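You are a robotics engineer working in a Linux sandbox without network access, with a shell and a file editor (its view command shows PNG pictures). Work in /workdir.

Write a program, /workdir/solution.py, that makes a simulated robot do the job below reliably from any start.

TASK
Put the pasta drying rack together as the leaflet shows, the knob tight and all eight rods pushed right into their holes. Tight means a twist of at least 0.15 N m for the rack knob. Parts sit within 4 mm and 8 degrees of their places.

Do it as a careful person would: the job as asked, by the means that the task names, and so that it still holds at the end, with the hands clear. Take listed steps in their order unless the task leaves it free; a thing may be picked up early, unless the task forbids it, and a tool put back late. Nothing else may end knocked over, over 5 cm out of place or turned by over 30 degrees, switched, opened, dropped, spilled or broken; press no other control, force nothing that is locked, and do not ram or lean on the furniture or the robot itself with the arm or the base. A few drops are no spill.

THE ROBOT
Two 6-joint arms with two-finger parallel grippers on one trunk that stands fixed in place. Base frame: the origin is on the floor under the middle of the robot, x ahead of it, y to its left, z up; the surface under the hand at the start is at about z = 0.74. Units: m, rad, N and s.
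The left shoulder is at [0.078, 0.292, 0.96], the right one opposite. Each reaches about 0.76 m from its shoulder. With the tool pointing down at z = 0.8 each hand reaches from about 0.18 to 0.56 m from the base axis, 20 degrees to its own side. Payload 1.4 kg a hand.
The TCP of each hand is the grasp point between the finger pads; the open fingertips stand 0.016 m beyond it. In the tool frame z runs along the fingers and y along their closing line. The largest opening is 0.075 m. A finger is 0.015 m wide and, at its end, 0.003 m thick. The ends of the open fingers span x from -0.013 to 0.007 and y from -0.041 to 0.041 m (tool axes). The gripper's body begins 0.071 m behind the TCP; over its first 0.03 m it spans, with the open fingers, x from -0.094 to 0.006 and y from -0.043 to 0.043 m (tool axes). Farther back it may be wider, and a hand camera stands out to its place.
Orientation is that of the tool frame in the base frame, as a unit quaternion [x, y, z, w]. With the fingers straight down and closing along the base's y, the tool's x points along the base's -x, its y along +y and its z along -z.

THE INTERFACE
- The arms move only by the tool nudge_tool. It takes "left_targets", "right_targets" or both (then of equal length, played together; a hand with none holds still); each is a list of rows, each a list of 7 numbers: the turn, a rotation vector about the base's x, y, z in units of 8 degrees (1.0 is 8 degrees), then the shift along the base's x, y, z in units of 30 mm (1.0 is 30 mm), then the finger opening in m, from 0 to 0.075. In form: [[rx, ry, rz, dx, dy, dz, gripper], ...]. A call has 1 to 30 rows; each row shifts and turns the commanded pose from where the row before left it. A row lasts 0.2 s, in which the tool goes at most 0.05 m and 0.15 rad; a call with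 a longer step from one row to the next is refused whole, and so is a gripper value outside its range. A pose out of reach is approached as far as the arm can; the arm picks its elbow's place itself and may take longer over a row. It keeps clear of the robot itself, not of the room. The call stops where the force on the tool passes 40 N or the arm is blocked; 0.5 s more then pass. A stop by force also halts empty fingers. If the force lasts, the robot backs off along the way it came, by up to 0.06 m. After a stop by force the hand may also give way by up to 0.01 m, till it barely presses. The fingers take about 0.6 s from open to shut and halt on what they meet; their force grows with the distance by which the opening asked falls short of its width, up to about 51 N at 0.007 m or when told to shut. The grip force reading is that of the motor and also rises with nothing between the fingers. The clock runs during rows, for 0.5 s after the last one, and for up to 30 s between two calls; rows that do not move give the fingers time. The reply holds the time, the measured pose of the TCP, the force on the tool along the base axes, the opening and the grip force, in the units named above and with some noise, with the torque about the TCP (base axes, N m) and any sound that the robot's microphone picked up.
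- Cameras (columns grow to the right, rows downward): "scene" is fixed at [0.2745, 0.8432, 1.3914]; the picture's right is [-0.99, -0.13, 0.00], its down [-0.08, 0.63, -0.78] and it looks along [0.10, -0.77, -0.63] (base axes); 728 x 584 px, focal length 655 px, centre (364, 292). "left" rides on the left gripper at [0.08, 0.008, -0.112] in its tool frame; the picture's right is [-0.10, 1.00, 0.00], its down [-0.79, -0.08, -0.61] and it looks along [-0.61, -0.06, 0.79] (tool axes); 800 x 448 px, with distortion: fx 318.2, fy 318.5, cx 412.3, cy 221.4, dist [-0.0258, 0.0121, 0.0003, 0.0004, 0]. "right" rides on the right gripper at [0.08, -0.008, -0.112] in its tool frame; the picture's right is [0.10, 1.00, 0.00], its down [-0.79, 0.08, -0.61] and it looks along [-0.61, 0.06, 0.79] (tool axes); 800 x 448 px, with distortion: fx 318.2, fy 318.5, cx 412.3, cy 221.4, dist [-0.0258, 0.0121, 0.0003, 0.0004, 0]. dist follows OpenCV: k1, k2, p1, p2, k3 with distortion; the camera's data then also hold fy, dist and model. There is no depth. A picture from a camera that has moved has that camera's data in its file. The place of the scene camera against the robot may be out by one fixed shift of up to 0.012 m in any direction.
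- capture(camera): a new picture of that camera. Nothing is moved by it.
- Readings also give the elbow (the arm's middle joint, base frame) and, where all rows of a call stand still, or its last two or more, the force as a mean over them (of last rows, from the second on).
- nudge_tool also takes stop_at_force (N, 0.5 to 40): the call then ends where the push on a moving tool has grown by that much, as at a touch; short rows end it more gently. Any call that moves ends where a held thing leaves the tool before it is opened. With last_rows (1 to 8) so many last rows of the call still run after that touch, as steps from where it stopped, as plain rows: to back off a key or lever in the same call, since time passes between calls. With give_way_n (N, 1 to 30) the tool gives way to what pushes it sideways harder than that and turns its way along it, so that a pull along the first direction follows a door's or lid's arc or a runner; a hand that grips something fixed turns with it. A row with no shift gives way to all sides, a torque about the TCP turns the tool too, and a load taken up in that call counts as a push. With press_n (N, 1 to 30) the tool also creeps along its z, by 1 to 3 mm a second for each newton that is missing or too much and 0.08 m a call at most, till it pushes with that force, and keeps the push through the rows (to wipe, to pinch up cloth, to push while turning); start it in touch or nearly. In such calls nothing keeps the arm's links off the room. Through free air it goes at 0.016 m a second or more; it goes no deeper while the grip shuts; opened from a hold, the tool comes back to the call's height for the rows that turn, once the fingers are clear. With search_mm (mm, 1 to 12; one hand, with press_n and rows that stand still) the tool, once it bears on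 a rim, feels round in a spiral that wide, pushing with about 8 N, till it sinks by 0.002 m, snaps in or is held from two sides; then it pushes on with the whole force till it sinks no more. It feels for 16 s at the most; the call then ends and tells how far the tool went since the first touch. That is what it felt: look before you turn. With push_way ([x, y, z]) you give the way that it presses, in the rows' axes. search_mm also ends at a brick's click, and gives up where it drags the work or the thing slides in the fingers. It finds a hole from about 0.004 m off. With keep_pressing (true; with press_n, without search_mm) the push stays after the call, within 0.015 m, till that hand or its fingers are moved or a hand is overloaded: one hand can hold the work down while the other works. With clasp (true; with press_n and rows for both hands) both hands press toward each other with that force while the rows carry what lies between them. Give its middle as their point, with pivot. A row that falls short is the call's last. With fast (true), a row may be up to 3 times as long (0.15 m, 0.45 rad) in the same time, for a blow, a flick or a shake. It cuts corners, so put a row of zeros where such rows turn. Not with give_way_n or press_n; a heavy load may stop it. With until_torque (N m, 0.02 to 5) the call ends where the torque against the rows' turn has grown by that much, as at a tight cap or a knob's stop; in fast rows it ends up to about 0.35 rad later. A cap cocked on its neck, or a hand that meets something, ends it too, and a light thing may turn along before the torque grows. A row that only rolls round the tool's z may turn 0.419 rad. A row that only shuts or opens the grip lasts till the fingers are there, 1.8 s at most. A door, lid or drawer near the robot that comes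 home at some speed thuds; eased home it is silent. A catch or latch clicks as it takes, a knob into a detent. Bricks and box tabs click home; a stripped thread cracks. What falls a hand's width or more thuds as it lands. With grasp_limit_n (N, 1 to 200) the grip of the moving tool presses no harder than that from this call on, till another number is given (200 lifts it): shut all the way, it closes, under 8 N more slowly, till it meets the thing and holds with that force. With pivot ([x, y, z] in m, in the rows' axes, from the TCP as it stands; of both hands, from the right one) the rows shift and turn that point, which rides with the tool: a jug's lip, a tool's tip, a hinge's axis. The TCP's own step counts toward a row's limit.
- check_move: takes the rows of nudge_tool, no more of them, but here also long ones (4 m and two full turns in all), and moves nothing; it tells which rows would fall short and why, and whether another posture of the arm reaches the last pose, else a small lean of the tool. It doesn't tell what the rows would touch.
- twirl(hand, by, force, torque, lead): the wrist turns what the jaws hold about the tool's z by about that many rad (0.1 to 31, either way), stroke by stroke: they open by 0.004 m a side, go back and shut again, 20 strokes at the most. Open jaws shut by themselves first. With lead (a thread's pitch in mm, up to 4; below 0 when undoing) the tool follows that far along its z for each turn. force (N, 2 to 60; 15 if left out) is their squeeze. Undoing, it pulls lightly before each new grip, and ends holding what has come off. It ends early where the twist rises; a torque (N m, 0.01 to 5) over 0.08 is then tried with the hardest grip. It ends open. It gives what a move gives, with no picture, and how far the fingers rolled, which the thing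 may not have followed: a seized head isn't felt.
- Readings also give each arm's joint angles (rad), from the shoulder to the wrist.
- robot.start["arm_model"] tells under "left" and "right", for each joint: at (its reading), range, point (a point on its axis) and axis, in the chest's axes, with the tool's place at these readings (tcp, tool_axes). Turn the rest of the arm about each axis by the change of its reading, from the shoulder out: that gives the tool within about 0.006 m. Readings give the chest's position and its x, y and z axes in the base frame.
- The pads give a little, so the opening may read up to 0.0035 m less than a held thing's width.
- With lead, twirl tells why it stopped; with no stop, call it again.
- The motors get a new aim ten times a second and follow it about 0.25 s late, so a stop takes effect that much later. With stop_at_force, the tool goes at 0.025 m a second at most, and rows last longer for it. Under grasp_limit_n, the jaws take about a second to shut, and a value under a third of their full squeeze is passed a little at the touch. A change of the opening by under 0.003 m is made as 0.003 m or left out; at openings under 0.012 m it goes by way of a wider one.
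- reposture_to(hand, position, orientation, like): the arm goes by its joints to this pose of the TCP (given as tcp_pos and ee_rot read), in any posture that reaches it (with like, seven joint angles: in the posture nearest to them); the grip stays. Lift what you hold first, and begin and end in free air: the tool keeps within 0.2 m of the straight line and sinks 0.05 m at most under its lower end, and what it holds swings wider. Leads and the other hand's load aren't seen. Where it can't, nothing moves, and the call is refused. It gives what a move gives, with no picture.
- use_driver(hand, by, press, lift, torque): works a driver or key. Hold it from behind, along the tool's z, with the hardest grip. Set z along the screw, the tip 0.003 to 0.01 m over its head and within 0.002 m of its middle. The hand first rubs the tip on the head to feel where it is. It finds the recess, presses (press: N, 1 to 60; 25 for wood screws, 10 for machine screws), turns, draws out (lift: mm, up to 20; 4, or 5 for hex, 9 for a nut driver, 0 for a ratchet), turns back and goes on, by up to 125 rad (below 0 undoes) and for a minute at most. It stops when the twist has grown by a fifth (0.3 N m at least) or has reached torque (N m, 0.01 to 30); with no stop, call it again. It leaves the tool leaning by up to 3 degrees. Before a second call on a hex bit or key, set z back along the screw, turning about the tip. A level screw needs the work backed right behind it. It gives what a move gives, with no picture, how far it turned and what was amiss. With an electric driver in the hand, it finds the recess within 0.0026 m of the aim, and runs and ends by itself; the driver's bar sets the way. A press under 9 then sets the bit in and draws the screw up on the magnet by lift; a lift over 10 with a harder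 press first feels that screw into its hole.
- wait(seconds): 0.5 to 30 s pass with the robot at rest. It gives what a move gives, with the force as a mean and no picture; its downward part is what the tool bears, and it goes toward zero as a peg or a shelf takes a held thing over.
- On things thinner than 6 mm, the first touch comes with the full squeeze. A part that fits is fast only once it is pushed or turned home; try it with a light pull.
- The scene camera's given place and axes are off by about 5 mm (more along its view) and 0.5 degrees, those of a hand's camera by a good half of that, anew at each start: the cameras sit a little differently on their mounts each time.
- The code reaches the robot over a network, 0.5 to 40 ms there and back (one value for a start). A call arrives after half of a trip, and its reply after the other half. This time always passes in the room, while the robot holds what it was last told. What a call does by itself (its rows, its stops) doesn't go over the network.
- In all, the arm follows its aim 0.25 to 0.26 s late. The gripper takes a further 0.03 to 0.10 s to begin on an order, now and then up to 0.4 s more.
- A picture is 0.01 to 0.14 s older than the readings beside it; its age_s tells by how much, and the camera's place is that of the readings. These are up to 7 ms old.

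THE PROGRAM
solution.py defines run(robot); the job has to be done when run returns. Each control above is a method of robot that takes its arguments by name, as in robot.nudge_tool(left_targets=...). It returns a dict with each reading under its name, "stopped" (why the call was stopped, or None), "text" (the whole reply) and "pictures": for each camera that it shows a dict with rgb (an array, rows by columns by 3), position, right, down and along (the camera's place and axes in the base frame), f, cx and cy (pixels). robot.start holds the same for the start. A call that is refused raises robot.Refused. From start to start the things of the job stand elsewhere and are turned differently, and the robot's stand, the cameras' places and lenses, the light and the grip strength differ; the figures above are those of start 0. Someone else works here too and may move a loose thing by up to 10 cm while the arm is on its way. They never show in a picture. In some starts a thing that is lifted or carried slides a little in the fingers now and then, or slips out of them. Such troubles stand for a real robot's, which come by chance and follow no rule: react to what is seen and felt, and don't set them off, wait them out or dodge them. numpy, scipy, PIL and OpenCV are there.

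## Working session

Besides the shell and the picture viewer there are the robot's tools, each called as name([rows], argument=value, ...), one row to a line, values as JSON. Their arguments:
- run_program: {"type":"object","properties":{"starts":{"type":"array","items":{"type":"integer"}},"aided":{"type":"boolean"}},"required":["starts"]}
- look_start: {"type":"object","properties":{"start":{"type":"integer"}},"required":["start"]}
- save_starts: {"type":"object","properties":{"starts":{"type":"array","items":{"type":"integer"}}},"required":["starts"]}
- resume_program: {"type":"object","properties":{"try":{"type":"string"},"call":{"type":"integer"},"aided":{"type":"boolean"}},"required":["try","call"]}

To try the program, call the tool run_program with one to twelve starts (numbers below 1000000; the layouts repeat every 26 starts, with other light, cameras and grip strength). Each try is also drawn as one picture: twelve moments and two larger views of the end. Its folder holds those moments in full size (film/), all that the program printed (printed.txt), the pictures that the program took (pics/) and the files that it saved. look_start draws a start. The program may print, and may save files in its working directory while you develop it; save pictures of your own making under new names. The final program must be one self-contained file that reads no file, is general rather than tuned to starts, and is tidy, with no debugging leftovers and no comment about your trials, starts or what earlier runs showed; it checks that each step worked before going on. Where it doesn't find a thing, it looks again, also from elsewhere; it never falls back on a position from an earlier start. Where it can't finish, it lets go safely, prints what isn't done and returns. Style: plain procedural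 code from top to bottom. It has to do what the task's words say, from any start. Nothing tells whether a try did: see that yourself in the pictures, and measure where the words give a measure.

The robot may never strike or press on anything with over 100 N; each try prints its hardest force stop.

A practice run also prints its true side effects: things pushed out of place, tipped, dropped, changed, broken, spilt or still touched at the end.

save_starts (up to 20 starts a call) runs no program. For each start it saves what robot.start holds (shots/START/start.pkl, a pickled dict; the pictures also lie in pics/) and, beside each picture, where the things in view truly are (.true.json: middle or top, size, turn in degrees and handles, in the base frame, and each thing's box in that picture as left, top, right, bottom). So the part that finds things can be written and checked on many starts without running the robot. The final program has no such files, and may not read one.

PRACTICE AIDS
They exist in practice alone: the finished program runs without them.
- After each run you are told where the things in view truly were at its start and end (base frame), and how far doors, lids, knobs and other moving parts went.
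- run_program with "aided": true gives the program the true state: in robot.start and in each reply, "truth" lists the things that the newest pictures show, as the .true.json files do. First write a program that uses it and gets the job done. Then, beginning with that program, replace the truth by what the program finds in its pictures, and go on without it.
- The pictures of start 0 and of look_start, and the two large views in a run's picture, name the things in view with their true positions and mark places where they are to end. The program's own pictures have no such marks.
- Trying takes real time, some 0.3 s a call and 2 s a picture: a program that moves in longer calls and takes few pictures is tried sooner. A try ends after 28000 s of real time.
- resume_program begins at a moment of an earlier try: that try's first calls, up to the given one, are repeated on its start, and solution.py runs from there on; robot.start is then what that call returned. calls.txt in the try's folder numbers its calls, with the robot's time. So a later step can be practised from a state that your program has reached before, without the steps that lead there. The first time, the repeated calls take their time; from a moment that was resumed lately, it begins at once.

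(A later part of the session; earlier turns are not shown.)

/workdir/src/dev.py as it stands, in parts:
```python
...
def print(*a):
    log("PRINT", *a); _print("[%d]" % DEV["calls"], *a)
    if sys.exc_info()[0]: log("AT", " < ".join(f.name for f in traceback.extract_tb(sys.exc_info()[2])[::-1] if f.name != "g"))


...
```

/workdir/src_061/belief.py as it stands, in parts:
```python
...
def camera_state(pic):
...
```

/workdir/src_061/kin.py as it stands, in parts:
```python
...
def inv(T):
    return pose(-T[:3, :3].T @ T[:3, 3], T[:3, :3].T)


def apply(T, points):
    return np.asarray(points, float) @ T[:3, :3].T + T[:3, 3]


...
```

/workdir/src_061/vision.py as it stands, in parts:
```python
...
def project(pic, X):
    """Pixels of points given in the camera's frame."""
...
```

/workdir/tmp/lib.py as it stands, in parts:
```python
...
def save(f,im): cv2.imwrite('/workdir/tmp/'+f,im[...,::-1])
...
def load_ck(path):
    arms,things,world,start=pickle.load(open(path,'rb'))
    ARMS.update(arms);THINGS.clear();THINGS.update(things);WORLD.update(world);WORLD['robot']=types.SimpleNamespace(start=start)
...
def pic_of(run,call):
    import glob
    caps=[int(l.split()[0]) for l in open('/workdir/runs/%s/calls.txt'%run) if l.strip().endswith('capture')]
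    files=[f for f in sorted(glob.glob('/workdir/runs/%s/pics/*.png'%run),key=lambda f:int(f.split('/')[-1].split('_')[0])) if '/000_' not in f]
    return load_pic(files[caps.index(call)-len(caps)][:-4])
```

View /workdir/tmp/a.png

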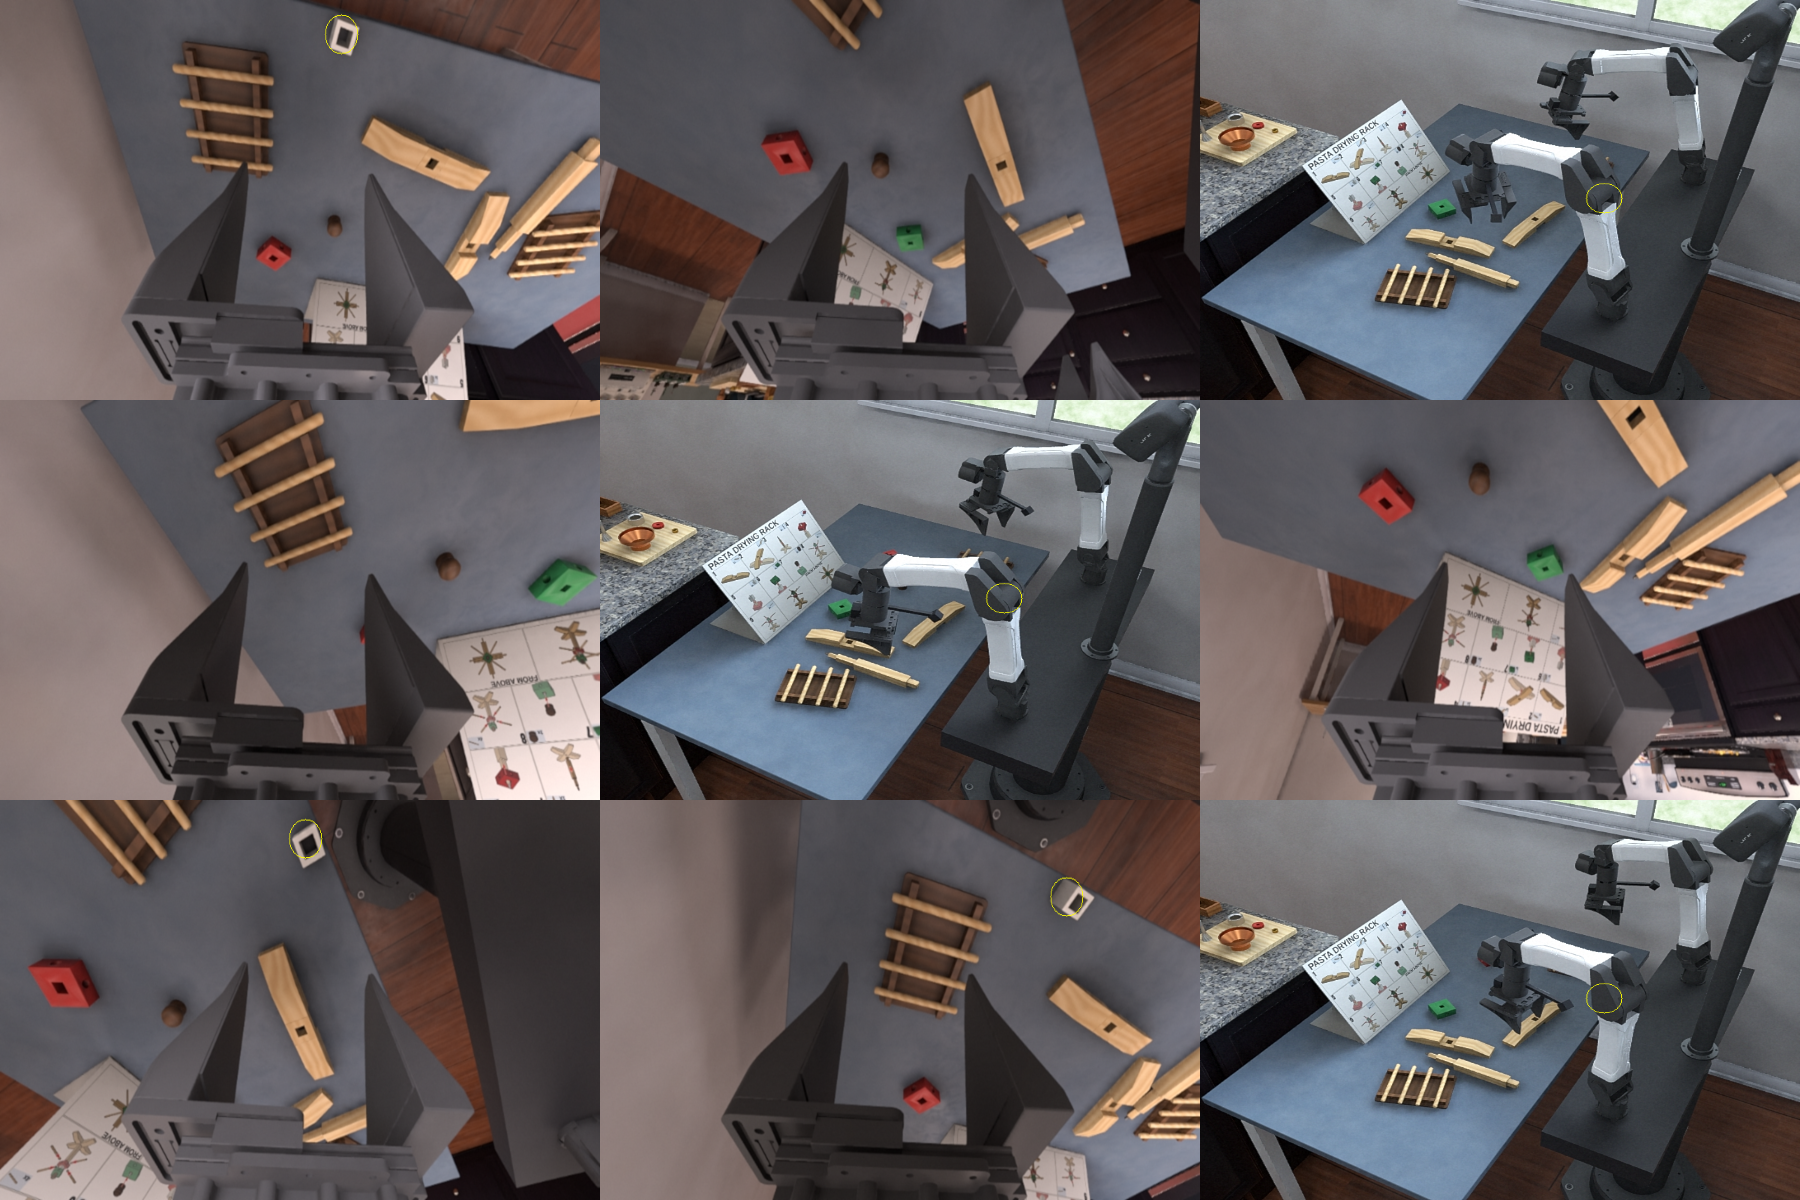

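```bash
cd /workdir; awk -F'[][ ]' '$2>=44 && $2<=100' runs/066_start350/log.txt | cut -c1-190 | head -70; echo ------; awk -F'[][ ]' '$2>=392 && $2<=425' runs/066_start343/log.txt | cut -c1-190 | head -60; for s in 350 343 348; do tail -1 runs/066_start$s/truth.jsonl | python3 -c "
import json,sys
c,t=json.loads(sys.stdin.read())
for x in t:
    if x['name'] in ('rack knob','upper foot bar','lower foot bar'): print($s,x)"; done
```

```text
[44 59s|146]   see scene LO 0.90/0.0 PO 0.92/0.0 RE 0.91/0.0 r1 0.85/0.0 r2 0.87/0.0 r3 0.88/0.0 r4 0.91/0.0 | 
[44 59s|146]   see scene  | 
[47 72s|161]   see left LO 0.90/0.9 PO 0.90/0.9 RE 0.95/0.8 SP 0.82/1.1 GR 0.94/1.4 KN 0.96/1.6 r1 0.85/1.0 r2 0.84/0.9 r3 0.84/0.8 r4 0.85/0.7 r5 0.67/1.8 r6 0.69/1.7 r7 0.78/1.7 r8 0.82/1.
[47 72s|161]   see left  | 
[48 72s|170]   see scene LO 0.95/0.4 PO 0.95/0.4 RE 0.92/0.4 r1 0.85/0.4 r2 0.84/0.4 r3 0.89/0.4 r4 0.89/0.4 | 
[48 72s|170]   see scene  | 
[51 81s|184]   see right LO 0.91/0.6 PO 0.94/0.7 RE 0.90/0.6 SP 0.68/0.5 GR 0.97/0.6 KN 0.91/0.8 r1 0.89/0.7 r2 0.86/0.7 r3 0.87/0.7 r4 0.88/0.7 r5 0.81/0.6 r6 0.86/0.5 r7 0.81/0.4 r8 0.82/0
[51 81s|184]   see right  | 
[52 81s|193]   see scene LO 0.90/0.0 PO 0.92/0.0 RE 0.92/0.0 r1 0.85/0.0 r2 0.85/0.0 r3 0.90/0.0 r4 0.90/0.0 | 
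[52 81s|193]   see scene  | 
[55 90s|202]   see left LO 0.91/0.2 PO 0.94/0.2 RE 0.93/0.1 SP 0.86/0.1 GR 0.85/0.2 KN 0.95/0.3 r1 0.90/0.2 r2 0.90/0.2 r3 0.88/0.2 r4 0.87/0.2 r6 0.70/0.2 r7 0.81/0.2 r8 0.85/0.2 | 
[55 90s|203]   see left  | 
[56 90s|210]   see scene LO 0.95/0.2 PO 0.95/0.2 RE 0.84/0.2 r1 0.82/0.2 r2 0.89/0.2 r3 0.90/0.2 r4 0.90/0.2 r5 0.72/0.2 r6 0.84/0.2 r7 0.83/0.2 r8 0.86/0.2 | 
[56 90s|210]   see scene  | 
[56 90s|216]   enter UP [ 505.5 -124.6  754. ] [ 0.   0.  85.9]
[56 90s|216]   see scene UP 0.85/1.4 | 
[56 90s|216]   seated ('UP', np.False_, [171.1, 0.0, 46.9])
[56 90s|216] PICK UP 
[57 98s|219] TAKE_HOLD right UP [42.   0.   6.4] [  0. 152.   0.]
[59 101s|224]   see right UP 0.54/0.2 LO 0.96/0.3 RE 0.96/0.3 PO 0.96/0.4 | 
[59 101s|224] FORGET UP
[59 101s|224] PRINT Setback: the upper foot bar is not where it was
[59 101s|224] AT confirm < reach_for < take_hold < pick < fetch < next_step < next_step < next_step < work
[59 101s|224] GET_CLEAR
[60 101s|227]   see left LO 0.89/0.7 PO 0.92/0.3 r1 0.83/0.3 r2 0.82/0.3 r3 0.81/0.3 r4 0.85/0.3 | 
[60 101s|227]   see left  | 
[61 101s|234]   see right LO 0.95/0.3 PO 0.95/0.1 RE 0.96/0.1 r1 0.92/0.1 r2 0.85/0.1 | 
[61 101s|234]   see right  | 
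[61 101s|242] STEP
[62 101s|246]   see scene LO 0.90/0.0 PO 0.92/0.0 RE 0.93/0.0 r1 0.86/0.0 r2 0.87/0.0 r3 0.89/0.0 r4 0.90/0.0 | 
[62 101s|246]   see scene  | 
[65 115s|257]   see left LO 0.89/0.4 PO 0.89/0.5 RE 0.96/0.5 SP 0.78/0.5 GR 0.94/0.6 KN 0.96/0.7 r1 0.85/0.5 r2 0.84/0.5 r3 0.84/0.5 r4 0.85/0.5 r5 0.68/0.7 r6 0.64/0.7 r7 0.82/0.6 r8 0.87/0
[65 115s|258]   see left  | 
[66 115s|273]   see scene LO 0.94/0.3 PO 0.95/0.3 RE 0.91/0.3 r1 0.85/0.3 r2 0.87/0.3 r3 0.89/0.3 r4 0.89/0.3 | 
[66 115s|273]   see scene  | 
[69 124s|288]   see right LO 0.92/0.6 PO 0.95/0.8 RE 0.91/0.7 SP 0.85/0.5 GR 0.97/0.4 KN 0.97/0.1 r1 0.88/1.0 r2 0.86/1.0 r3 0.86/1.1 r4 0.83/1.1 r5 0.83/0.6 r6 0.87/0.5 r7 0.84/0.5 r8 0.83/
[69 124s|288]   see right  | 
[70 124s|298]   see scene LO 0.90/0.0 PO 0.93/0.0 RE 0.92/0.0 r1 0.86/0.0 r2 0.87/0.0 r3 0.88/0.0 r4 0.90/0.0 | 
[70 124s|298]   see scene  | 
[73 134s|310]   see left LO 0.92/0.3 PO 0.93/0.3 RE 0.92/0.3 SP 0.89/0.3 GR 0.87/0.4 KN 0.94/0.4 r1 0.90/0.3 r2 0.90/0.3 r3 0.89/0.3 r4 0.87/0.3 r6 0.74/0.4 r7 0.72/0.3 r8 0.84/0.3 | 
[73 134s|310]   see left  | 
[74 134s|319]   see scene LO 0.96/0.1 PO 0.96/0.1 RE 0.84/0.1 r1 0.82/0.1 r2 0.87/0.1 r3 0.89/0.1 r4 0.89/0.1 r5 0.70/0.2 r6 0.84/0.2 r7 0.81/0.2 r8 0.83/0.2 | 
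[74 134s|319]   see scene  | 
[74 134s|323]   enter UP [ 505.3 -123.8  754. ] [ 0.   0.  85.5]
[74 134s|323]   see scene UP 0.87/1.5 | 
[74 134s|324]   seated ('UP', np.False_, [171.1, -0.0, 47.1])
[74 134s|324] PICK UP 
[75 142s|327] TAKE_HOLD right UP [-42.    0.    6.5] [  0. 166.   0.]
[77 145s|331]   see right UP 0.56/0.5 KN 0.72/0.6 SP 0.79/0.5 LO 0.93/0.5 | 
[77 145s|331] FORGET UP
[77 145s|331] PRINT Setback: the upper foot bar is not where it was
[77 145s|331] AT confirm < reach_for < take_hold < pick < fetch < next_step < next_step < next_step < work
[77 145s|331] GET_CLEAR
[78 145s|334]   see left LO 0.91/0.9 PO 0.94/0.7 r1 0.84/0.6 r2 0.83/0.6 r3 0.80/0.6 r4 0.85/0.6 | 
[78 145s|334]   see left  | 
[79 145s|343]   see right LO 0.93/0.5 PO 0.90/0.3 RE 0.95/0.3 SP 0.83/0.2 KN 0.67/0.1 | 
[79 145s|343]   see right  | 
[79 145s|349] STEP
[80 145s|352]   see scene LO 0.92/0.0 PO 0.91/0.0 RE 0.93/0.0 r1 0.86/0.0 r2 0.86/0.0 r3 0.87/0.0 r4 0.91/0.0 | 
[80 145s|352]   see scene  | 
[83 158s|368]   see left LO 0.85/0.4 PO 0.89/0.1 RE 0.96/0.4 SP 0.82/0.8 GR 0.95/0.9 KN 0.96/0.9 r1 0.83/0.2 r2 0.85/0.2 r3 0.84/0.2 r4 0.84/0.2 r5 0.68/1.3 r6 0.67/1.3 r7 0.77/1.3 r8 0.83/1
[83 158s|368]   see left  | 
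[84 158s|379]   see scene LO 0.94/0.2 PO 0.94/0.2 RE 0.91/0.2 r1 0.84/0.2 r2 0.87/0.2 r3 0.89/0.2 r4 0.89/0.2 | 
[84 158s|379]   see scene  | 
[87 166s|386]   see right LO 0.91/0.2 PO 0.94/0.3 RE 0.90/0.2 SP 0.67/0.1 GR 0.97/0.2 KN 0.97/0.3 r1 0.89/0.4 r2 0.89/0.3 r3 0.88/0.3 r4 0.87/0.3 r5 0.80/0.3 r6 0.87/0.2 r7 0.83/0.3 r8 0.83/
[87 166s|386]   see right  | 
[88 166s|394]   see scene LO 0.90/0.0 PO 0.93/0.0 RE 0.90/0.0 r1 0.83/0.0 r2 0.85/0.0 r3 0.90/0.0 r4 0.90/0.0 | 
[88 166s|394]   see scene  | 
[91 175s|403]   see left LO 0.91/0.4 PO 0.93/0.3 RE 0.92/0.3 SP 0.89/0.3 GR 0.85/0.4 KN 0.95/0.5 r1 0.88/0.3 r2 0.90/0.3 r3 0.89/0.3 r4 0.88/0.3 r6 0.76/0.5 r7 0.76/0.4 r8 0.85/0.4 | 
[91 175s|403]   see left  | 
------
[392 502s|911]   see right GR 0.89/0.5 RE 0.98/0.4 SP 0.74/0.3 r3 0.94/0.6 r2 0.94/0.6 r1 0.94/0.5 | 
[392 502s|911]   seated ('GR', np.True_, [0.3, 0.5, 0.3])
[392 502s|911] JOIN_RACK GR
[392 502s|911] STEP
[393 502s|912]   see scene LO 0.91/0.1 UP 0.94/0.1 PO 0.81/0.0 RE 0.88/0.1 GR 0.97/0.2 KN 0.84/0.0 r1 0.87/0.0 r2 0.88/0.0 r3 0.89/0.0 r4 0.88/0.0 r5 0.83/0.0 r6 0.84/0.0 r7 0.84/0.0 r8 0.82
[393 502s|912]   see scene  | 
[393 502s|912]   seated ('KN', np.False_, [376.8, -259.8, 0.3])
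[393 502s|913] PICK KN 
[394 507s|916] TAKE_HOLD right KN [0. 0. 3.] [  0. 132.   0.]
[396 511s|919]   see right KN 0.99/0.9 r6 0.78/0.3 r5 0.80/0.3 | 
[399 515s|922]   grip right 30.2
[401 517s|924]   see right KN 0.86/0.9 r5 0.82/0.4 | 
[401 517s|924] STEP
[402 517s|924]   see scene LO 0.95/0.1 UP 0.94/0.1 PO 0.80/0.0 RE 0.90/0.0 GR 0.97/0.1 r1 0.86/0.0 r2 0.88/0.0 r3 0.89/0.0 r4 0.88/0.0 r5 0.75/0.0 r6 0.84/0.0 r7 0.85/0.0 r8 0.82/0.0 | 
[402 517s|924]   see scene  | 
[402 517s|925] FIT_ON KN
[403 519s|927] DROP KN 8 15 [ 508.3 -152.   975.9] [-0.1 -0.3 13.1]
[404 520s|927] TEXT nudge_tool heard: thud
[404 520s|927]   grip right 47.2
[406 522s|929]   grip right 0.0
[406 522s|929] PRINT Setback: test drop
[406 522s|929] AT carry < fit_on < next_step < next_step < next_step < work
[406 522s|929] GET_CLEAR
[406 522s|929] FORGET KN
[407 522s|930]   see left LO 0.96/1.3 UP 0.99/1.3 PO 0.83/1.2 r1 0.85/0.4 r2 0.86/0.4 r3 0.85/0.3 r4 0.85/0.3 | 
[407 522s|930]   see left  | 
[408 522s|932]   see right RE 0.88/1.0 GR 0.84/1.1 r1 0.91/0.2 | 
[408 522s|932]   see right  | 
[408 522s|933] STEP
[409 522s|934]   see scene LO 0.82/0.1 UP 0.93/0.1 r1 0.87/0.0 r2 0.89/0.0 r3 0.88/0.0 r4 0.87/0.0 r5 0.83/0.0 r6 0.85/0.0 r7 0.85/0.0 r8 0.82/0.0 | 
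[409 522s|934]   see scene  | 
[409 522s|935]   enter KN [ 525.9 -204.1  756. ] [ 0.  0. -0.]
[409 522s|935]   see scene KN 0.93/0.1 | 
[409 522s|935]   seated ('KN', np.False_, [230.4, -259.8, 0.0])
[409 522s|935] PICK KN 
[409 522s|936] TAKE_HOLD right KN [0. 0. 3.] [  0. 132.   0.]
[411 528s|939]   see right KN 0.21/0.4 UP 0.97/0.7 LO 0.84/0.8 r1 0.70/1.1 | 
[411 528s|939] FORGET KN
[411 528s|939] PRINT Setback: the rack knob is not where it was
[411 528s|939] AT confirm < reach_for < take_hold < pick < fetch < next_step < next_step < next_step < work
[411 528s|939] GET_CLEAR
[412 528s|940]   see left LO 0.95/0.2 UP 0.99/0.2 PO 0.82/0.2 r1 0.81/0.1 r2 0.86/0.1 r3 0.86/0.1 r4 0.87/0.1 | 
[412 528s|940]   see left  | 
[413 528s|942]   see right LO 0.84/0.2 UP 0.97/0.2 r1 0.78/0.1 | 
[413 528s|942]   see right  | 
[413 528s|944] STEP
[414 528s|947]   see scene LO 0.95/0.1 UP 0.91/0.1 PO 0.81/0.2 RE 0.90/0.2 GR 0.97/0.3 r1 0.87/0.0 r2 0.88/0.0 r3 0.89/0.0 r4 0.88/0.0 r5 0.82/0.0 r6 0.85/0.0 r7 0.84/0.0 r8 0.82/0.0 | 
[414 528s|947]   see scene  | 
[414 528s|948]   enter KN [ 526.1 -204.2  756. ] [ 0.  0. -0.]
[414 528s|948]   see scene KN 0.87/0.3 | 
[414 528s|948]   seated ('KN', np.False_, [230.4, -259.8, 0.0])
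[414 528s|948] PICK KN 
[414 528s|949] TAKE_HOLD right KN [0.  0.  3.2] [  0. 136.   0.]
[416 535s|951]   see right KN 0.29/0.6 UP 0.97/0.8 LO 0.90/0.8 r1 0.62/1.2 | 
[416 535s|951] FORGET KN
[416 535s|951] PRINT Setback: the rack knob is not where it was
[416 535s|951] AT confirm < reach_for < take_hold < pick < fetch < next_step < next_step < next_step < work
[416 535s|951] GET_CLEAR
[417 535s|952]   see left LO 0.96/0.5 UP 0.99/0.5 PO 0.82/0.5 r1 0.84/0.1 r2 0.88/0.1 r3 0.86/0.1 r4 0.86/0.1 | 
[417 535s|952]   see left  | 
350 {'name': 'lower foot bar', 'centre': [0.422, 0.028, 0.754], 'size': [0.24, 0.04, 0.028], 'yaw': -139.0, 'tilt': 0, 'foot_top_z': [0.74, 0.768]}
350 {'name': 'upper foot bar', 'centre': [0.505, -0.109, 0.754], 'size': [0.24, 0.04, 0.028], 'yaw': 86.0, 'tilt': 180, 'foot_top_z': [0.74, 0.768]}
350 {'name': 'rack knob', 'centre': [0.609, -0.242, 0.756], 'size': [0.032, 0.031, 0.032], 'yaw': 164.0, 'tilt': 0, 'foot_top_z': [0.74, 0.772]}
343 {'name': 'lower foot bar', 'centre': [0.426, 0.006, 0.754], 'size': [0.24, 0.04, 0.028], 'yaw': 44.0, 'tilt': 0, 'foot_top_z': [0.74, 0.768]}
343 {'name': 'upper foot bar', 'centre': [0.426, 0.006, 0.754], 'size': [0.24, 0.04, 0.028], 'yaw': -46.0, 'tilt': 0, 'foot_top_z': [0.74, 0.768]}
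343 {'name': 'rack knob', 'centre': [0.529, -0.201, 0.756], 'size': [0.032, 0.031, 0.032], 'yaw': 11.0, 'tilt': 180, 'foot_top_z': [0.74, 0.772]}
348 {'name': 'lower foot bar', 'centre': [0.429, 0.013, 0.754], 'size': [0.24, 0.04, 0.028], 'yaw': 46.0, 'tilt': 0, 'foot_top_z': [0.74, 0.768]}
348 {'name': 'upper foot bar', 'centre': [0.43, 0.013, 0.754], 'size': [0.24, 0.04, 0.028], 'yaw': 136.0, 'tilt': 0, 'foot_top_z': [0.74, 0.768]}
348 {'name': 'rack knob', 'centre': [0.548, -0.046, 0.756], 'size': [0.032, 0.031, 0.032], 'yaw': -132.0, 'tilt': 180, 'foot_top_z': [0.74, 0.772]}
```

```bash
cd /workdir; cat src/shapes.py src/vision.py; cat tmp/ed.py; cat tmp/dry.py
```

```text
# ---------------------------------------------------------------- shapes of the parts

TABLE = 0.74
HUB_HALF, ROD_HALF = 0.0293, 0.07
POST_SHOULDER, POST_COLLAR, POST_NECK, POST_HEAD, POST_END = -0.1077, 0.0419, 0.0985, 0.1227, 0.135


def solid(corners):
    """The half-spaces of a convex body, repeated to a fixed count."""
    planes = ConvexHull(np.array(corners, float)).equations
    return np.resize(planes[np.unique(planes.round(5) + 0.0, axis=0, return_index=True)[1]], (10, 4))


def ring(half, z, angle=0.0, count=4):
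    a = angle + (np.arange(count) + 0.5) * 2 * np.pi / count
    r = half / np.cos(np.pi / count)
    return np.column_stack([r * np.cos(a), r * np.sin(a), np.full(count, z)])


def new_shape(colour, boxes):
    return {"colour": colour, "boxes": np.array(boxes, float), "edges": [], "solids": [], "lathe": []}


def add_edge(shape, a, b, normal_1, normal_2):
    a, b = np.array(a, float), np.array(b, float)
    count = max(1, int(np.linalg.norm(b - a) / 0.0035))
    for i in range(count):
        shape["edges"].append(np.concatenate([a + (b - a) * (i + 1) / (count + 1), unit(b - a), unit(normal_1), unit(normal_2)]))


def add_rim(shape, corners, face, bevel=0.0, hole=False):
    """The edges round a flat face, or round a hole in it."""
    for a, b in zip(corners, np.roll(corners, -1, 0)):
        add_edge(shape, a, b, face, face if hole else unit((a + b) / 2 - corners.mean(0)) + bevel * face)


def add_block(shape, half, bottom, top, angle=0.0, ends=(True, True)):
    low, high = ring(half, bottom, angle), ring(half, top, angle)
    shape["solids"].append(solid(np.vstack([low, high])))
    for i in range(4):
        R = rz(angle + i * np.pi / 2)
        add_edge(shape, low[i], high[i], R[:, 0], R[:, 1])
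    if ends[0]:
        add_rim(shape, low, -UP)
    if ends[1]:
        add_rim(shape, high, UP)


def add_lathe(shape, profile):
    """A turned surface, from (radius, height) pairs that run upwards."""
    for (r0, z0), (r1, z1) in zip(profile, profile[1:]):
        count = max(1, int(np.hypot(r1 - r0, z1 - z0) / 0.003))
        for f in (np.arange(count) + 0.5) / count:
            shape["lathe"].append([r0 + f * (r1 - r0), z0 + f * (z1 - z0), *unit([z1 - z0, r0 - r1])])


def finished(shape):
    shape["edges"] = np.reshape(shape["edges"], (-1, 12))
    shape["lathe"] = np.reshape(shape["lathe"], (-1, 4))
    shape["solids"] = np.array(shape["solids"])
    balls = []
    for box in shape["boxes"]:
        radius = box[3:].min()
        spans = [np.linspace(radius - h, h - radius, int(np.ceil(h / radius * 1.2 - 0.3))) for h in box[3:]]
        balls += [[box[0] + x, box[1] + y, box[2] + z, radius] for x in spans[0] for y in spans[1] for z in spans[2]]
    shape["balls"] = np.array(balls)
    return shape


def hub_shape(colour, bore):
    shape = new_shape(colour, [[0, 0, 0, HUB_HALF, HUB_HALF, 0.012]])
    add_block(shape, HUB_HALF, -0.012, 0.012)
    for s in (-1, 1):
        add_rim(shape, ring(bore, s * 0.012), s * UP, hole=True)
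    for k in range(4):
        R = rz(k * np.pi / 2) @ ry(np.pi / 2)
        add_rim(shape, ring(0.0062, HUB_HALF, count=12) @ R.T, R[:, 2], hole=True)
    return finished(shape)


def spacer_shape():
    shape = new_shape("white", [[0, 0, 0, 0.014, 0.014, 0.017]])
    add_block(shape, 0.014, -0.017, 0.017)
    for s in (-1, 1):
        add_rim(shape, ring(0.0086, s * 0.017), s * UP, hole=True)
    return finished(shape)


def knob_shape():
    shape = new_shape("brown", [[0, 0, 0, 0.016, 0.016, 0.016]])
    add_lathe(shape, [(0.014, z) for z in np.linspace(-0.016, -0.002, 8)])
    add_lathe(shape, [(0.016 * np.cos(a) ** 0.8, 0.0055 + 0.0105 * np.sign(a) * np.abs(np.sin(a)) ** 0.8) for a in np.linspace(-0.3, 1.5, 14)])
    add_rim(shape, ring(0.014, -0.016, count=32), -UP)
    shape["solids"].append(solid(np.vstack([ring(0.0125, -0.016, count=8), ring(0.0125, 0.011, count=8)])))
    return finished(shape)


def bar_shape(notch_up):
    shape = new_shape("wood", [[0, 0, 0, 0.12, 0.02, 0.014]])
    w, h, n, c = 0.02, 0.014, 0.0203, 0.002
    arm = [(0.07, h), (0.12, -0.002), (0.12, -h)]
    half = [(n, 0), (n, h - c), (n + c, h)] + arm if notch_up else arm + [(n + c, -h), (n, c - h), (n, 0)]
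    profile = np.array(half + [(-x, z) for x, z in half[::-1]])
    ahead = np.roll(profile, -1, 0)
    normals = [unit([a[1] - b[1], 0, b[0] - a[0]]) for a, b in zip(profile, ahead)]
    for i, (a, b) in enumerate(zip(profile, ahead)):
        for s in (-1, 1):
            add_edge(shape, (a[0], s * w, a[1]), (b[0], s * w, b[1]), normals[i], (0, s, 0))
        if abs(a[0]) != 0.07:
            add_edge(shape, (a[0], -w, a[1]), (a[0], w, a[1]), normals[i], normals[i - 1])
    far = -h if notch_up else h
    for s in (-1, 1):
        shape["solids"].append(solid([(s * x, y, z) for x, z in half + [(n, far)] for y in (-w, w)]))
    shape["solids"].append(solid([(x, y, z) for x in (-n - c, n + c) for y in (-w, w) for z in (0, far)]))
    add_rim(shape, ring(0.0083, 0 if notch_up else h), UP, hole=True)
    return finished(shape)


def post_shape():
    shape = new_shape("wood", [[0, 0, -0.0328, 0.013, 0.013, 0.0745], [0, 0, 0, 0.008, 0.008, POST_END]])
    add_block(shape, 0.008, 0.002 - POST_END, POST_SHOULDER, ends=(True, False))
    add_rim(shape, ring(0.006, -POST_END), -UP, bevel=1.0)
    add_block(shape, 0.013, POST_SHOULDER, POST_COLLAR)
    add_block(shape, 0.008, POST_COLLAR, POST_NECK, ends=(False, True))
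    add_block(shape, 0.0055, POST_NECK, POST_HEAD, np.pi / 4, ends=(False, True))
    return finished(shape)


def rod_shape():
    """A rod along its own z."""
    shape = new_shape("wood", [[0, 0, 0, 0.005, 0.005, ROD_HALF]])
    r, c = 0.005, 0.0016
    add_lathe(shape, [(r, c - ROD_HALF), (r, ROD_HALF - c)])
    for s in (-1, 1):
        add_rim(shape, ring(r - c, s * ROD_HALF, count=10), s * UP, bevel=1.0)
        corners = ring(r, s * (ROD_HALF - c), count=10)
        for a, b in zip(corners, np.roll(corners, 1, 0)):
            out = unit((a + b) * [1, 1, 0])
            add_edge(shape, a, b, out, out + s * UP)
    shape["solids"].append(solid(np.vstack([ring(0.0043, c - ROD_HALF, count=8), ring(0.0043, ROD_HALF - c, count=8)])))
    return finished(shape)


@lru_cache(maxsize=None)
def gripper_solids(width):
    """What the fingers and the gripper's body can hide, in the tool frame."""
    finger = [(-0.007, 0, 0.016), (0.006, 0, 0.016), (-0.007, 0.003, 0.016), (0.006, 0.003, 0.016),
              (0.007, 0, -0.068), (-0.074, 0, -0.068), (0.007, 0.03, -0.068), (-0.074, 0.03, -0.068)]
    bodies = [solid([(x, s * (width / 2 + y), z) for x, y, z in finger]) for s in (-1, 1)]
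    return np.array(bodies + [solid([(x, y, z) for x in (-0.096, 0.007) for y in (-0.046, 0.046) for z in (-0.062, -0.105)])])


LOWER, UPPER, POST, RED, SPACER, GREEN, KNOB = ("lower foot bar", "upper foot bar", "rack post", "red hub",
                                                "white spacer", "green hub", "rack knob")
RODS = ["drying rod %d" % (i + 1) for i in range(8)]
SHAPES = {LOWER: bar_shape(True), UPPER: bar_shape(False), POST: post_shape(), RED: hub_shape("red", 0.0083),
          SPACER: spacer_shape(), GREEN: hub_shape("green", 0.0059), KNOB: knob_shape(), **dict.fromkeys(RODS, rod_shape())}


# ---------------------------------------------------------------- pictures

def project(pic, X):
    """Pixels of points given in the camera's frame."""
    k1, k2, p1, p2, k3 = pic.get("dist", np.zeros(5))
    z = np.maximum(X[..., 2], 0.01)
    x, y = X[..., 0] / z, X[..., 1] / z
    r2 = np.minimum(x * x + y * y, 4.0)
    k = 1 + r2 * (k1 + r2 * (k2 + r2 * k3))
    return np.stack([pic["cx"] + pic["f"] * (x * k + 2 * p1 * x * y + p2 * (r2 + 2 * x * x)),
                     pic["cy"] + pic.get("fy", pic["f"]) * (y * k + p1 * (r2 + 2 * y * y) + 2 * p2 * x * y)], -1)


def stated_pose(pic):
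    u, _, v = np.linalg.svd(np.array([pic["right"], pic["down"], pic["along"]]).T)
    return pose(pic["position"], u @ v)


def in_frame(pic, P, uv, border=5):
    h, w = pic["rgb"].shape[:2]
    return (P[..., 2] > 0.03) & (uv[..., 0] > border) & (uv[..., 0] < w - 1 - border) & (uv[..., 1] > border) & (uv[..., 1] < h - 1 - border)


def lookup(image, uv):
    return cv2.remap(image, uv.astype(np.float32), None, cv2.INTER_LINEAR, borderMode=cv2.BORDER_REPLICATE)


def ramp(x, zero, one):
    return np.clip((x - zero) / (one - zero), 0, 1)


def tints(rgb):
    """Per pixel: red against blue, green against both, and lightness, all as logarithms."""
    L = np.log(cv2.GaussianBlur(rgb.astype(np.float32), (0, 0), 0.8) + 4)
    return np.dstack([L[..., 0] - L[..., 2], L[..., 1] - (L[..., 0] + L[..., 2]) / 2, L.mean(2)])


def colour_maps(tint):
    """How much each pixel looks like each material, from its tint relative to the table's.

    The loose maps also take in what lies in shade, in glare or in the light thrown back by a coloured neighbour."""
    u, v, light = tint[..., 0], tint[..., 1], tint[..., 2]
    warm = ramp(u, 0.25, 0.45) * ramp(v, -0.22, -0.12) * ramp(v, 0.3, 0.2)
    pale = ramp(u, 0.04, 0.12) * ramp(u, 0.48, 0.38) * ramp(np.abs(v), 0.12, 0.06)
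    maps = {"red": ramp(v, -0.15, -0.3) * ramp(u, 0.4, 0.6),
            "green": ramp(v, 0.18, 0.35) * ramp(u, 0.5, 0.3),
            "wood": warm * ramp(v, -0.01, 0.035) * ramp(light, -1.1, -0.6),
            "brown": warm * ramp(v, 0.06, 0.02) * ramp(light, 0.2, -0.2),
            "white": pale * ramp(light, -0.5, -0.2),
            "table": ramp(np.abs(u), 0.14, 0.07) * ramp(np.abs(v), 0.1, 0.05) * ramp(np.abs(light), 0.9, 0.6),
            "loose red": ramp(v, -0.07, -0.18) * ramp(u, 0.25, 0.45),
            "loose green": ramp(v, 0.08, 0.18) * ramp(u, 0.45, 0.28),
            "loose wood": warm * ramp(v, -0.01, 0.035) * ramp(light, -2.3, -1.7),
            "loose brown": ramp(u, 0.2, 0.4) * ramp(v, -0.16, -0.08) * ramp(v, 0.22, 0.14) * ramp(light, 0.55, 0.15),
            "loose white": pale * ramp(light, -0.7, -0.3)}
    return {name: m.astype(np.float32) for name, m in maps.items()}


def outline(shape, eye):
    """The edge samples that face an eye in the shape's frame: point, tangent, way out, and whether on the silhouette."""
    E = shape["edges"]
    sight = eye - E[:, :3]
    sight /= np.linalg.norm(sight, axis=1, keepdims=True)
    facing = np.column_stack([(sight * E[:, 6:9]).sum(1), (sight * E[:, 9:12]).sum(1)])
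    keep = facing.max(1) > 0.12
    X, tangent, out, rim = E[keep, :3], E[keep, 3:6], (E[:, 6:9] + E[:, 9:12])[keep], facing[keep].min(1) < 0.06
    r, z, nr, nz = shape["lathe"].T
    c = (r + nz / nr * (z - eye[2])) / (np.hypot(eye[0], eye[1]) + 1e-9)
    ok = np.abs(c) < 0.95
    for s in (-1, 1) if ok.any() else ():
        a = np.arctan2(eye[1], eye[0]) + s * np.arccos(c[ok])
        P = np.column_stack([r[ok] * np.cos(a), r[ok] * np.sin(a), z[ok]])
        normal = np.column_stack([nr[ok] * np.cos(a), nr[ok] * np.sin(a), nz[ok]])
        along = np.cross(normal, eye - P)
        X, out, rim = np.vstack([X, P]), np.vstack([out, normal]), np.concatenate([rim, np.ones(len(P), bool)])
        tangent = np.vstack([tangent, along / np.linalg.norm(along, axis=1, keepdims=True)])
    return X, tangent, out, rim


def behind_solids(P, solids, grow):
    """Which points are hidden by convex bodies, all in the camera's frame."""
    slope = solids[:, :, :3] @ P.T
    t = (grow - solids[:, :, 3:]) / np.where(np.abs(slope) < 1e-9, 1e-9, slope)
    enter = np.where(slope <= -1e-9, t, 0).max(1)
    leave = np.where(slope > -1e-9, t, 1).min(1)
    return (np.maximum(enter, 0) < np.minimum(leave, 1)).any(0)


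def behind_balls(P, balls):
    reach = np.linalg.norm(P, axis=1) + 1e-9
    along = balls[:, :3] @ P.T / reach
    aside = (balls[:, :3] ** 2).sum(1)[:, None] - along ** 2
    return ((aside < balls[:, 3:] ** 2) & (along > 0.01) & (along < reach)).any(0)


def edge_samples(pic, shape, T, solids, balls):
    """The visible edge samples of a shape whose pose in the camera's frame is T."""
    X, tangent, out, rim = outline(shape, inv(T)[:3, 3])
    P = apply(T, X)
    uv = project(pic, P)
    along = project(pic, P + 1e-3 * tangent @ T[:3, :3].T) - uv
    size = np.linalg.norm(along, axis=1) + 1e-9
    keep = in_frame(pic, P, uv) & (size * P[:, 2] > 2e-4 * pic["f"])
    keep[keep] = ~behind_solids(P[keep], shape["solids"] @ inv(T), -2e-4)
    keep[keep] = ~(behind_solids(P[keep], solids, 0.001) | behind_balls(P[keep], balls))
    normal = np.column_stack([along[:, 1], -along[:, 0]]) / size[:, None]
    outward = ((project(pic, P + 1e-3 * out @ T[:3, :3].T) - uv) * normal).sum(1)
    normal[outward < 0] *= -1
    return {"X": X[keep], "uv": uv[keep], "normal": normal[keep], "rim": rim[keep], "weight": np.minimum(1, 0.7 * size[keep])}


def find_edges(pic, colour, S, reach):
    """Adds to each sample the four likeliest edges along its normal: their offsets and merits."""
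    count = len(S["uv"])
    k = np.arange(-reach - 4, reach + 4.1, 0.5)
    along = np.column_stack([-S["normal"][:, 1], S["normal"][:, 0]])
    at = S["uv"][:, None, None] + k[:, None] * S["normal"][:, None, None] + np.arange(-2, 3)[:, None, None] * along[:, None, None]
    at = at.reshape(count * 5, len(k), 2).astype(np.float32)
    profile = cv2.remap(pic["smooth"], at, None, cv2.INTER_CUBIC, borderMode=cv2.BORDER_REPLICATE).reshape(count, 5, -1, 3).mean(1)
    likeness = lookup(pic["maps"]["loose " + colour], at).reshape(count, 5, -1).mean(1)
    slope = np.pad(np.linalg.norm(profile[:, 2:] - profile[:, :-2], axis=2), ((0, 0), (1, 1)))
    mid, before, after = slope[:, 8:-8], slope[:, 7:-9], slope[:, 9:-7]
    inside, outside = np.maximum(likeness[:, 3:-13], likeness[:, 5:-11]), likeness[:, 14:-2]
    as_rim = (0.05 + 0.95 * inside) * (1 - 0.5 * outside)
    as_crease = 0.05 + 0.55 * np.minimum(1, 2 * np.minimum(inside, outside) + 0.5 * np.maximum(inside, outside))
    merit = ((mid > before) & (mid >= after)) * mid ** 2 / (mid ** 2 + 25) * np.where(S["rim"][:, None], as_rim, as_crease)
    offset = k[8:-8] + 0.25 * (after - before) / np.maximum(2 * mid - before - after, 1e-6) + 0.15 * S["rim"][:, None]
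    best = np.argsort(-merit, 1)[:, :4]
    S["offset"], S["merit"] = np.take_along_axis(offset, best, 1), np.take_along_axis(merit, best, 1)


def edge_rows(pic, S, T):
    """How far each sample lies along its normal under the pose T, and how that changes with a twist of the shape."""
    P = apply(T, S["X"])
    uv = project(pic, P)
    g = np.column_stack([((project(pic, P + 1e-5 * T[:3, i]) - uv) * S["normal"]).sum(1) for i in range(3)]) / 1e-5
    return ((uv - S["uv"]) * S["normal"]).sum(1), np.hstack([g, np.cross(S["X"], g)])


def match_edges(S, now, spread):
    """For each sample, the way to its edge and the trust in that."""
    gap = S["offset"] - now[:, None]
    w = S["merit"] * np.exp(-0.5 * (gap / np.reshape(spread, (-1, 1))) ** 2)
    total = w.sum(1)
    return (w * gap).sum(1) / np.maximum(total, 1e-9), np.minimum(total, 1) * total / (total + 0.05)
import os; os.chdir('/workdir/src')
def sub(f,a,b):
    s=open(f).read(); assert a in s,(f,a); open(f,'w').write(s.replace(a,b,1))
def between(f,a,b,new):
    s=open(f).read(); i=s.index(a); j=s.index(b,i) if b else len(s); open(f,'w').write(s[:i]+new+s[j:])
import sys
exec(open('/workdir/tmp/topview.py').read())
exec(compile(open('/workdir/src/task.py').read(),'task','exec'))
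SHORT = {LOWER: "LO", UPPER: "UP", POST: "PO", RED: "RE", SPACER: "SP", GREEN: "GR", KNOB: "KN", **{r: "r%d" % (i + 1) for i, r in enumerate(RODS)}}
M={}
def follow(paths, free=True, pushes=None, fingers_first=False, **options):
    for h,Q in paths.items():
        ARMS[h]['q']=readings_for(h,np.asarray(Q)[-1])
        if ARMS[h]['opening']>0: ARMS[h]['width']=ARMS[h]['opening']
    M['rows']+=max(len(Q) for Q in paths.values())+2.5; M['calls']+=1
    stop=None
    if 'until_torque' in options:
        M['strokes']+=1; THINGS[KNOB]['T']=SEAT[KNOB][1].copy(); stop='torque' if M['strokes']>1 and options['until_torque']<.6 else None
    if pushes and all(np.linalg.norm(p)>5 for p in pushes.values()):
        for h in paths:
            r=carried(h)[0]; ARMS[h]['q']=readings_for(h,reached(h,tool_for(r,nearest_turn(r,hole_pose(WORLD['pair'][h],.019)))))
    return {'stopped':stop,'left_moment':[0,0,.4*bool(stop)],'right_moment':[0,0,.4*bool(stop)]}
def play(aims,**o):
    for h in aims: ARMS[h]['width']=ARMS[h]['opening']
def pull_on(h): return np.zeros(6)
def grip(h,o):
    ARMS[h]['opening']=o; M['rows']+=6; M['calls']+=1
    ARMS[h]['width']=o or WIDTH[min(known(),key=lambda n:box_distance(tool_pose(h)[:3,3],part_boxes(n,where(n))))]-.001
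def picture(c): M['pics']+=1; return {'camera':c}
def compare(pic,names,others=3): return [1.0]*len(names)
def take_stock(pic): pass
def search_missing(*a): pass
def relocate_rack(*a): return True
def survey(): pass
def sight_tip(*a): return 1.0
def seen_from(hand,q,names,point): return [1]*len(names)
def traced(f,fmt):
    def g(*a,**k):
        r=f(*a,**k); M['log'].append(fmt(r,*a)); return r
    return g
_draw=draw_in
def draw_in(name,hand,G,pinch,way):
    T=where(name); R=(T@G)[:3,:3]; _draw(name,hand,G,pinch,way); sink=way[2]; way=way*[1,1,0]
    c=(T@G@pose([0,0,.015]))[:3,3]*[1,1,0]; d=T[:3,3]*[1,1,0]-c
    for i in range(20):
        c2=c+way/20; a=0
        if not pinch and np.linalg.norm(d)>.005: a=np.cross(d,-way/20)[2]/(d@d+(.07 if name in(LOWER,UPPER) else .022)**2)
        T=swung(shifted(T,way/20),c2,a); d=rz(a)@d; c=c2
    enter(name,T); M['log'].append('DRAW(%s,%s,%s,lean%.0f,tilt%.0f,%.0f)'%(SHORT[name],hand[0],'pinch%.0f'%(1e3*np.linalg.norm(G[:2,3])) if pinch else 'hole' if sink else 'hook',np.degrees(np.arccos(-R[2,2])),np.degrees(np.arcsin(R[2,1])),1e3*np.linalg.norm(way)))
_pick=pick
def pick(name,job):
    c=plan_transfer(name,job); _pick(name,job); M['log'].append('%s%s%.1f'%(SHORT[name],c[1][0],c[0]))
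set_down=traced(set_down,lambda r,n,T:'>')
turn_rack=traced(turn_rack,lambda r,a:'turn%.0f'%np.degrees(a))
push_pair=traced(push_pair,lambda r:'=')
tighten=traced(tighten,lambda r:'T')
_lay=lay_lower_bar
def lay_lower_bar(): _lay(); M['im']=top(M['title'])
_print=print
def print(*a): M['log'].append('['+' '.join(map(str,a))+']')
_check_rods=check_rods
def check_rods(lost):
    _check_rods(lost)
    if len(WORLD['holes'])==8 and WORLD['rounds']==0:
        for hole,rod in WORLD['holes'].items():
            sit_in(rod,hole,HOLE_DEPTH,0.001); THINGS[rod]['T']=inv(where(hole[0]))@swung(where(rod),mouth_of(hole)[:3,3],np.random.choice([-.05,.05]))
plan_nudge=traced(plan_nudge,lambda r,h:'n%.1f'%r[0])
nudge_rod=traced(nudge_rod,lambda r,h,hand,*a:hand[0].upper())
class Refused(Exception): pass
def dry(s,seed):
    load_layout(s,seed); WORLD['robot'].Refused=Refused
    M.update(rows=0,calls=0,pics=0,strokes=0,log=[],title=str(s),im=None); t0=time.time()
    work(WORLD['robot'])
    _print(s,seed,'site',WORLD['site'][:2,3],'%.0fs sim%.0f calls%d pics%d'%(time.time()-t0,M['rows']*.2,M['calls'],M['pics']),' '.join(M['log']).replace('[The rack is together, its knob tight and its eight rods home.]','OK'),flush=True)
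    return M['im'] if M['im'] is not None else top(str(s))
if __name__=='__main__':
    seed=None if sys.argv[1]=='n' else int(sys.argv[1])
    ims=[dry(int(s),seed) for s in sys.argv[2:]]
    sheet(ims,4,'dry%s.png'%sys.argv[2],.5)
```

```bash
cd /workdir; for s in 349 351 352 353; do echo == $s; grep -E "DROP|PRINT|LOST|see (left|right|scene) [A-Zr]" runs/066_start$s/log.txt | tail -32 | cut -c1-110 | grep -E "DROP|LOST|see" | awk '{printf "%s %s %s %s; ", $1,$3,$4,$5}'; echo; tail -1 runs/066_start$s/truth.jsonl | python3 -c "
import json,sys
c,t=json.loads(sys.stdin.read())
for x in t:
    if x['name'] in ('red hub','green hub','upper foot bar','lower foot bar'): print(x['name'],x['centre'],x['yaw'],x['tilt'],x['foot_top_z'])"; done; for s in 345 347; do grep -E "DROP" runs/066_start$s/log.txt | tail -1; done
```

```text
== 349
[168 see scene LO; [169 DROP RE 5; [173 see left LO; [174 see right UP; [175 see scene LO; [178 see left LO; [179 see scene LO; [182 see right LO; [183 see scene LO; [186 see left LO; [187 see scene LO; [190 see right LO; [190 see right GR; [191 see scene LO; [194 see left LO; [195 see scene LO; [198 see right LO; [199 see scene SP; [202 see left LO; [203 see scene LO; [206 see right LO; [207 see scene LO; [210 see left LO; [211 see scene LO; [214 see right LO; [215 see scene LO; [218 see left LO; [219 see scene LO; [222 see right LO; [223 see scene PO; [223 LOST not found:; 
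lower foot bar [0.41, -0.008, 0.754] -135.0 0 [0.74, 0.768]
upper foot bar [0.41, -0.008, 0.754] -45.0 0 [0.74, 0.768]
red hub [0.379, -0.207, 0.764] 128.0 26 [0.74, 0.787]
green hub [0.325, -0.175, 0.752] -134.0 0 [0.74, 0.764]
== 351
[86 see left UP; [87 see scene PO; [88 DROP UP 6; [92 see left LO; [93 see right LO; [94 see scene LO; [96 see left LO; [97 see scene LO; [100 see right LO; [101 see scene PO; [104 see left LO; [105 see scene LO; [108 see right LO; [109 see scene PO; [112 see left LO; [113 see scene PO; [116 see right LO; [117 see scene PO; [120 see left LO; [121 see scene LO; [124 see right LO; [125 see scene PO; [128 see left LO; [129 see scene LO; [132 see right LO; [133 see scene PO; [136 see left LO; [137 see scene PO; [140 see right LO; [141 see scene PO; [141 LOST not found:; 
lower foot bar [0.474, 0.003, 0.754] -136.0 0 [0.74, 0.768]
upper foot bar [0.463, 0.042, 0.774] -69.0 32 [0.74, 0.808]
red hub [0.498, -0.159, 0.752] -91.0 0 [0.74, 0.764]
green hub [0.699, -0.118, 0.752] 96.0 0 [0.74, 0.764]
== 352
[90 see left LO; [90 see left SP; [91 see scene LO; [94 see right LO; [94 see right GR; [95 see scene PO; [95 see scene SP; [98 see left LO; [99 see scene PO; [102 see right LO; [103 see scene PO; [103 see scene SP; [106 see left LO; [106 see left SP; [107 see scene LO; [110 see right LO; [111 see scene LO; [111 see scene SP; [114 see left LO; [115 see scene LO; [118 see right LO; [118 see right GR; [119 see scene PO; [119 see scene SP; [122 see left LO; [122 see left SP; [123 see scene PO; [126 see right LO; [126 see right GR; [127 see scene LO; [127 see scene SP; [127 LOST not found:; 
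lower foot bar [0.434, 0.008, 0.754] 45.0 0 [0.74, 0.768]
upper foot bar [0.39, 0.023, 0.784] -75.0 84 [0.74, 0.827]
red hub [0.409, -0.177, 0.752] -178.0 0 [0.74, 0.764]
green hub [0.406, 0.153, 0.752] -173.0 0 [0.74, 0.764]
== 353
[112 see left UP; [113 see scene PO; [114 DROP UP 6; [118 see left LO; [119 see right LO; [120 see scene LO; [122 see left LO; [123 see scene LO; [126 see right LO; [127 see scene PO; [130 see left LO; [131 see scene LO; [134 see right LO; [135 see scene PO; [138 see left LO; [139 see scene LO; [142 see right LO; [143 see scene PO; [146 see left LO; [147 see scene LO; [150 see right LO; [151 see scene PO; [154 see left LO; [155 see scene LO; [158 see right LO; [159 see scene PO; [162 see left LO; [163 see scene PO; [166 see right LO; [167 see scene PO; [167 LOST not found:; 
lower foot bar [0.414, 0.006, 0.754] -135.0 0 [0.74, 0.768]
upper foot bar [0.432, 0.054, 0.777] 126.0 11 [0.74, 0.815]
red hub [0.61, -0.177, 0.752] -115.0 0 [0.74, 0.764]
green hub [0.584, -0.066, 0.752] -83.0 0 [0.74, 0.764]
[250 273s|515] DROP SP 7 16 [ 331.8 -109.3  959.5] [-2.8  3.5 66.4]
[168 230s|447] DROP PO 8 22 [374.3 130.9 965.9] [-9.2 58.6 -9. ]
```

```bash
cd /workdir; cat > tmp/t1.py <<'E'
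exec(open('/workdir/tmp/lib.py').read())
CASES={'065_start287':((194,197,201),(0.5,-0.094,0.778)),'066_start349':((174,182,190),(0.379,-0.207,0.764)),'066_start351':((96,100,104),(0.463,0.042,0.774)),'066_start352':((90,94,98),(0.39,0.023,0.784)),'066_start353':((122,126,130),(0.432,0.054,0.777)),'066_start350':((51,55,59),(0.505,-0.109,0.754))}
rows=[]
for R,(calls,c) in CASES.items():
    ims=[]
    for call in calls:
        try:
            load_ck('/workdir/runs/%s/ck/%03d_m.pkl'%(R,call)); pic=pic_of(R,call)
        except Exception as e: print(R,call,e); ims.append(np.zeros((300,400,3),np.uint8)); continue
        P=apply(inv(camera_state(pic)[0]),np.array([c])); uv=project(pic,P)[0]
        s=0.18*pic['f']/P[0,2]
        M=np.array([[200/s,0,200-uv[0]*200/s],[0,200/s,150-uv[1]*200/s]])
        ims.append(cv2.warpAffine(pic['rgb'],M,(400,300),flags=cv2.INTER_CUBIC))
    rows.append(np.hstack(ims))
save('a.png',np.vstack(rows))
E
python3 tmp/t1.py
```

```text
(no output)
```

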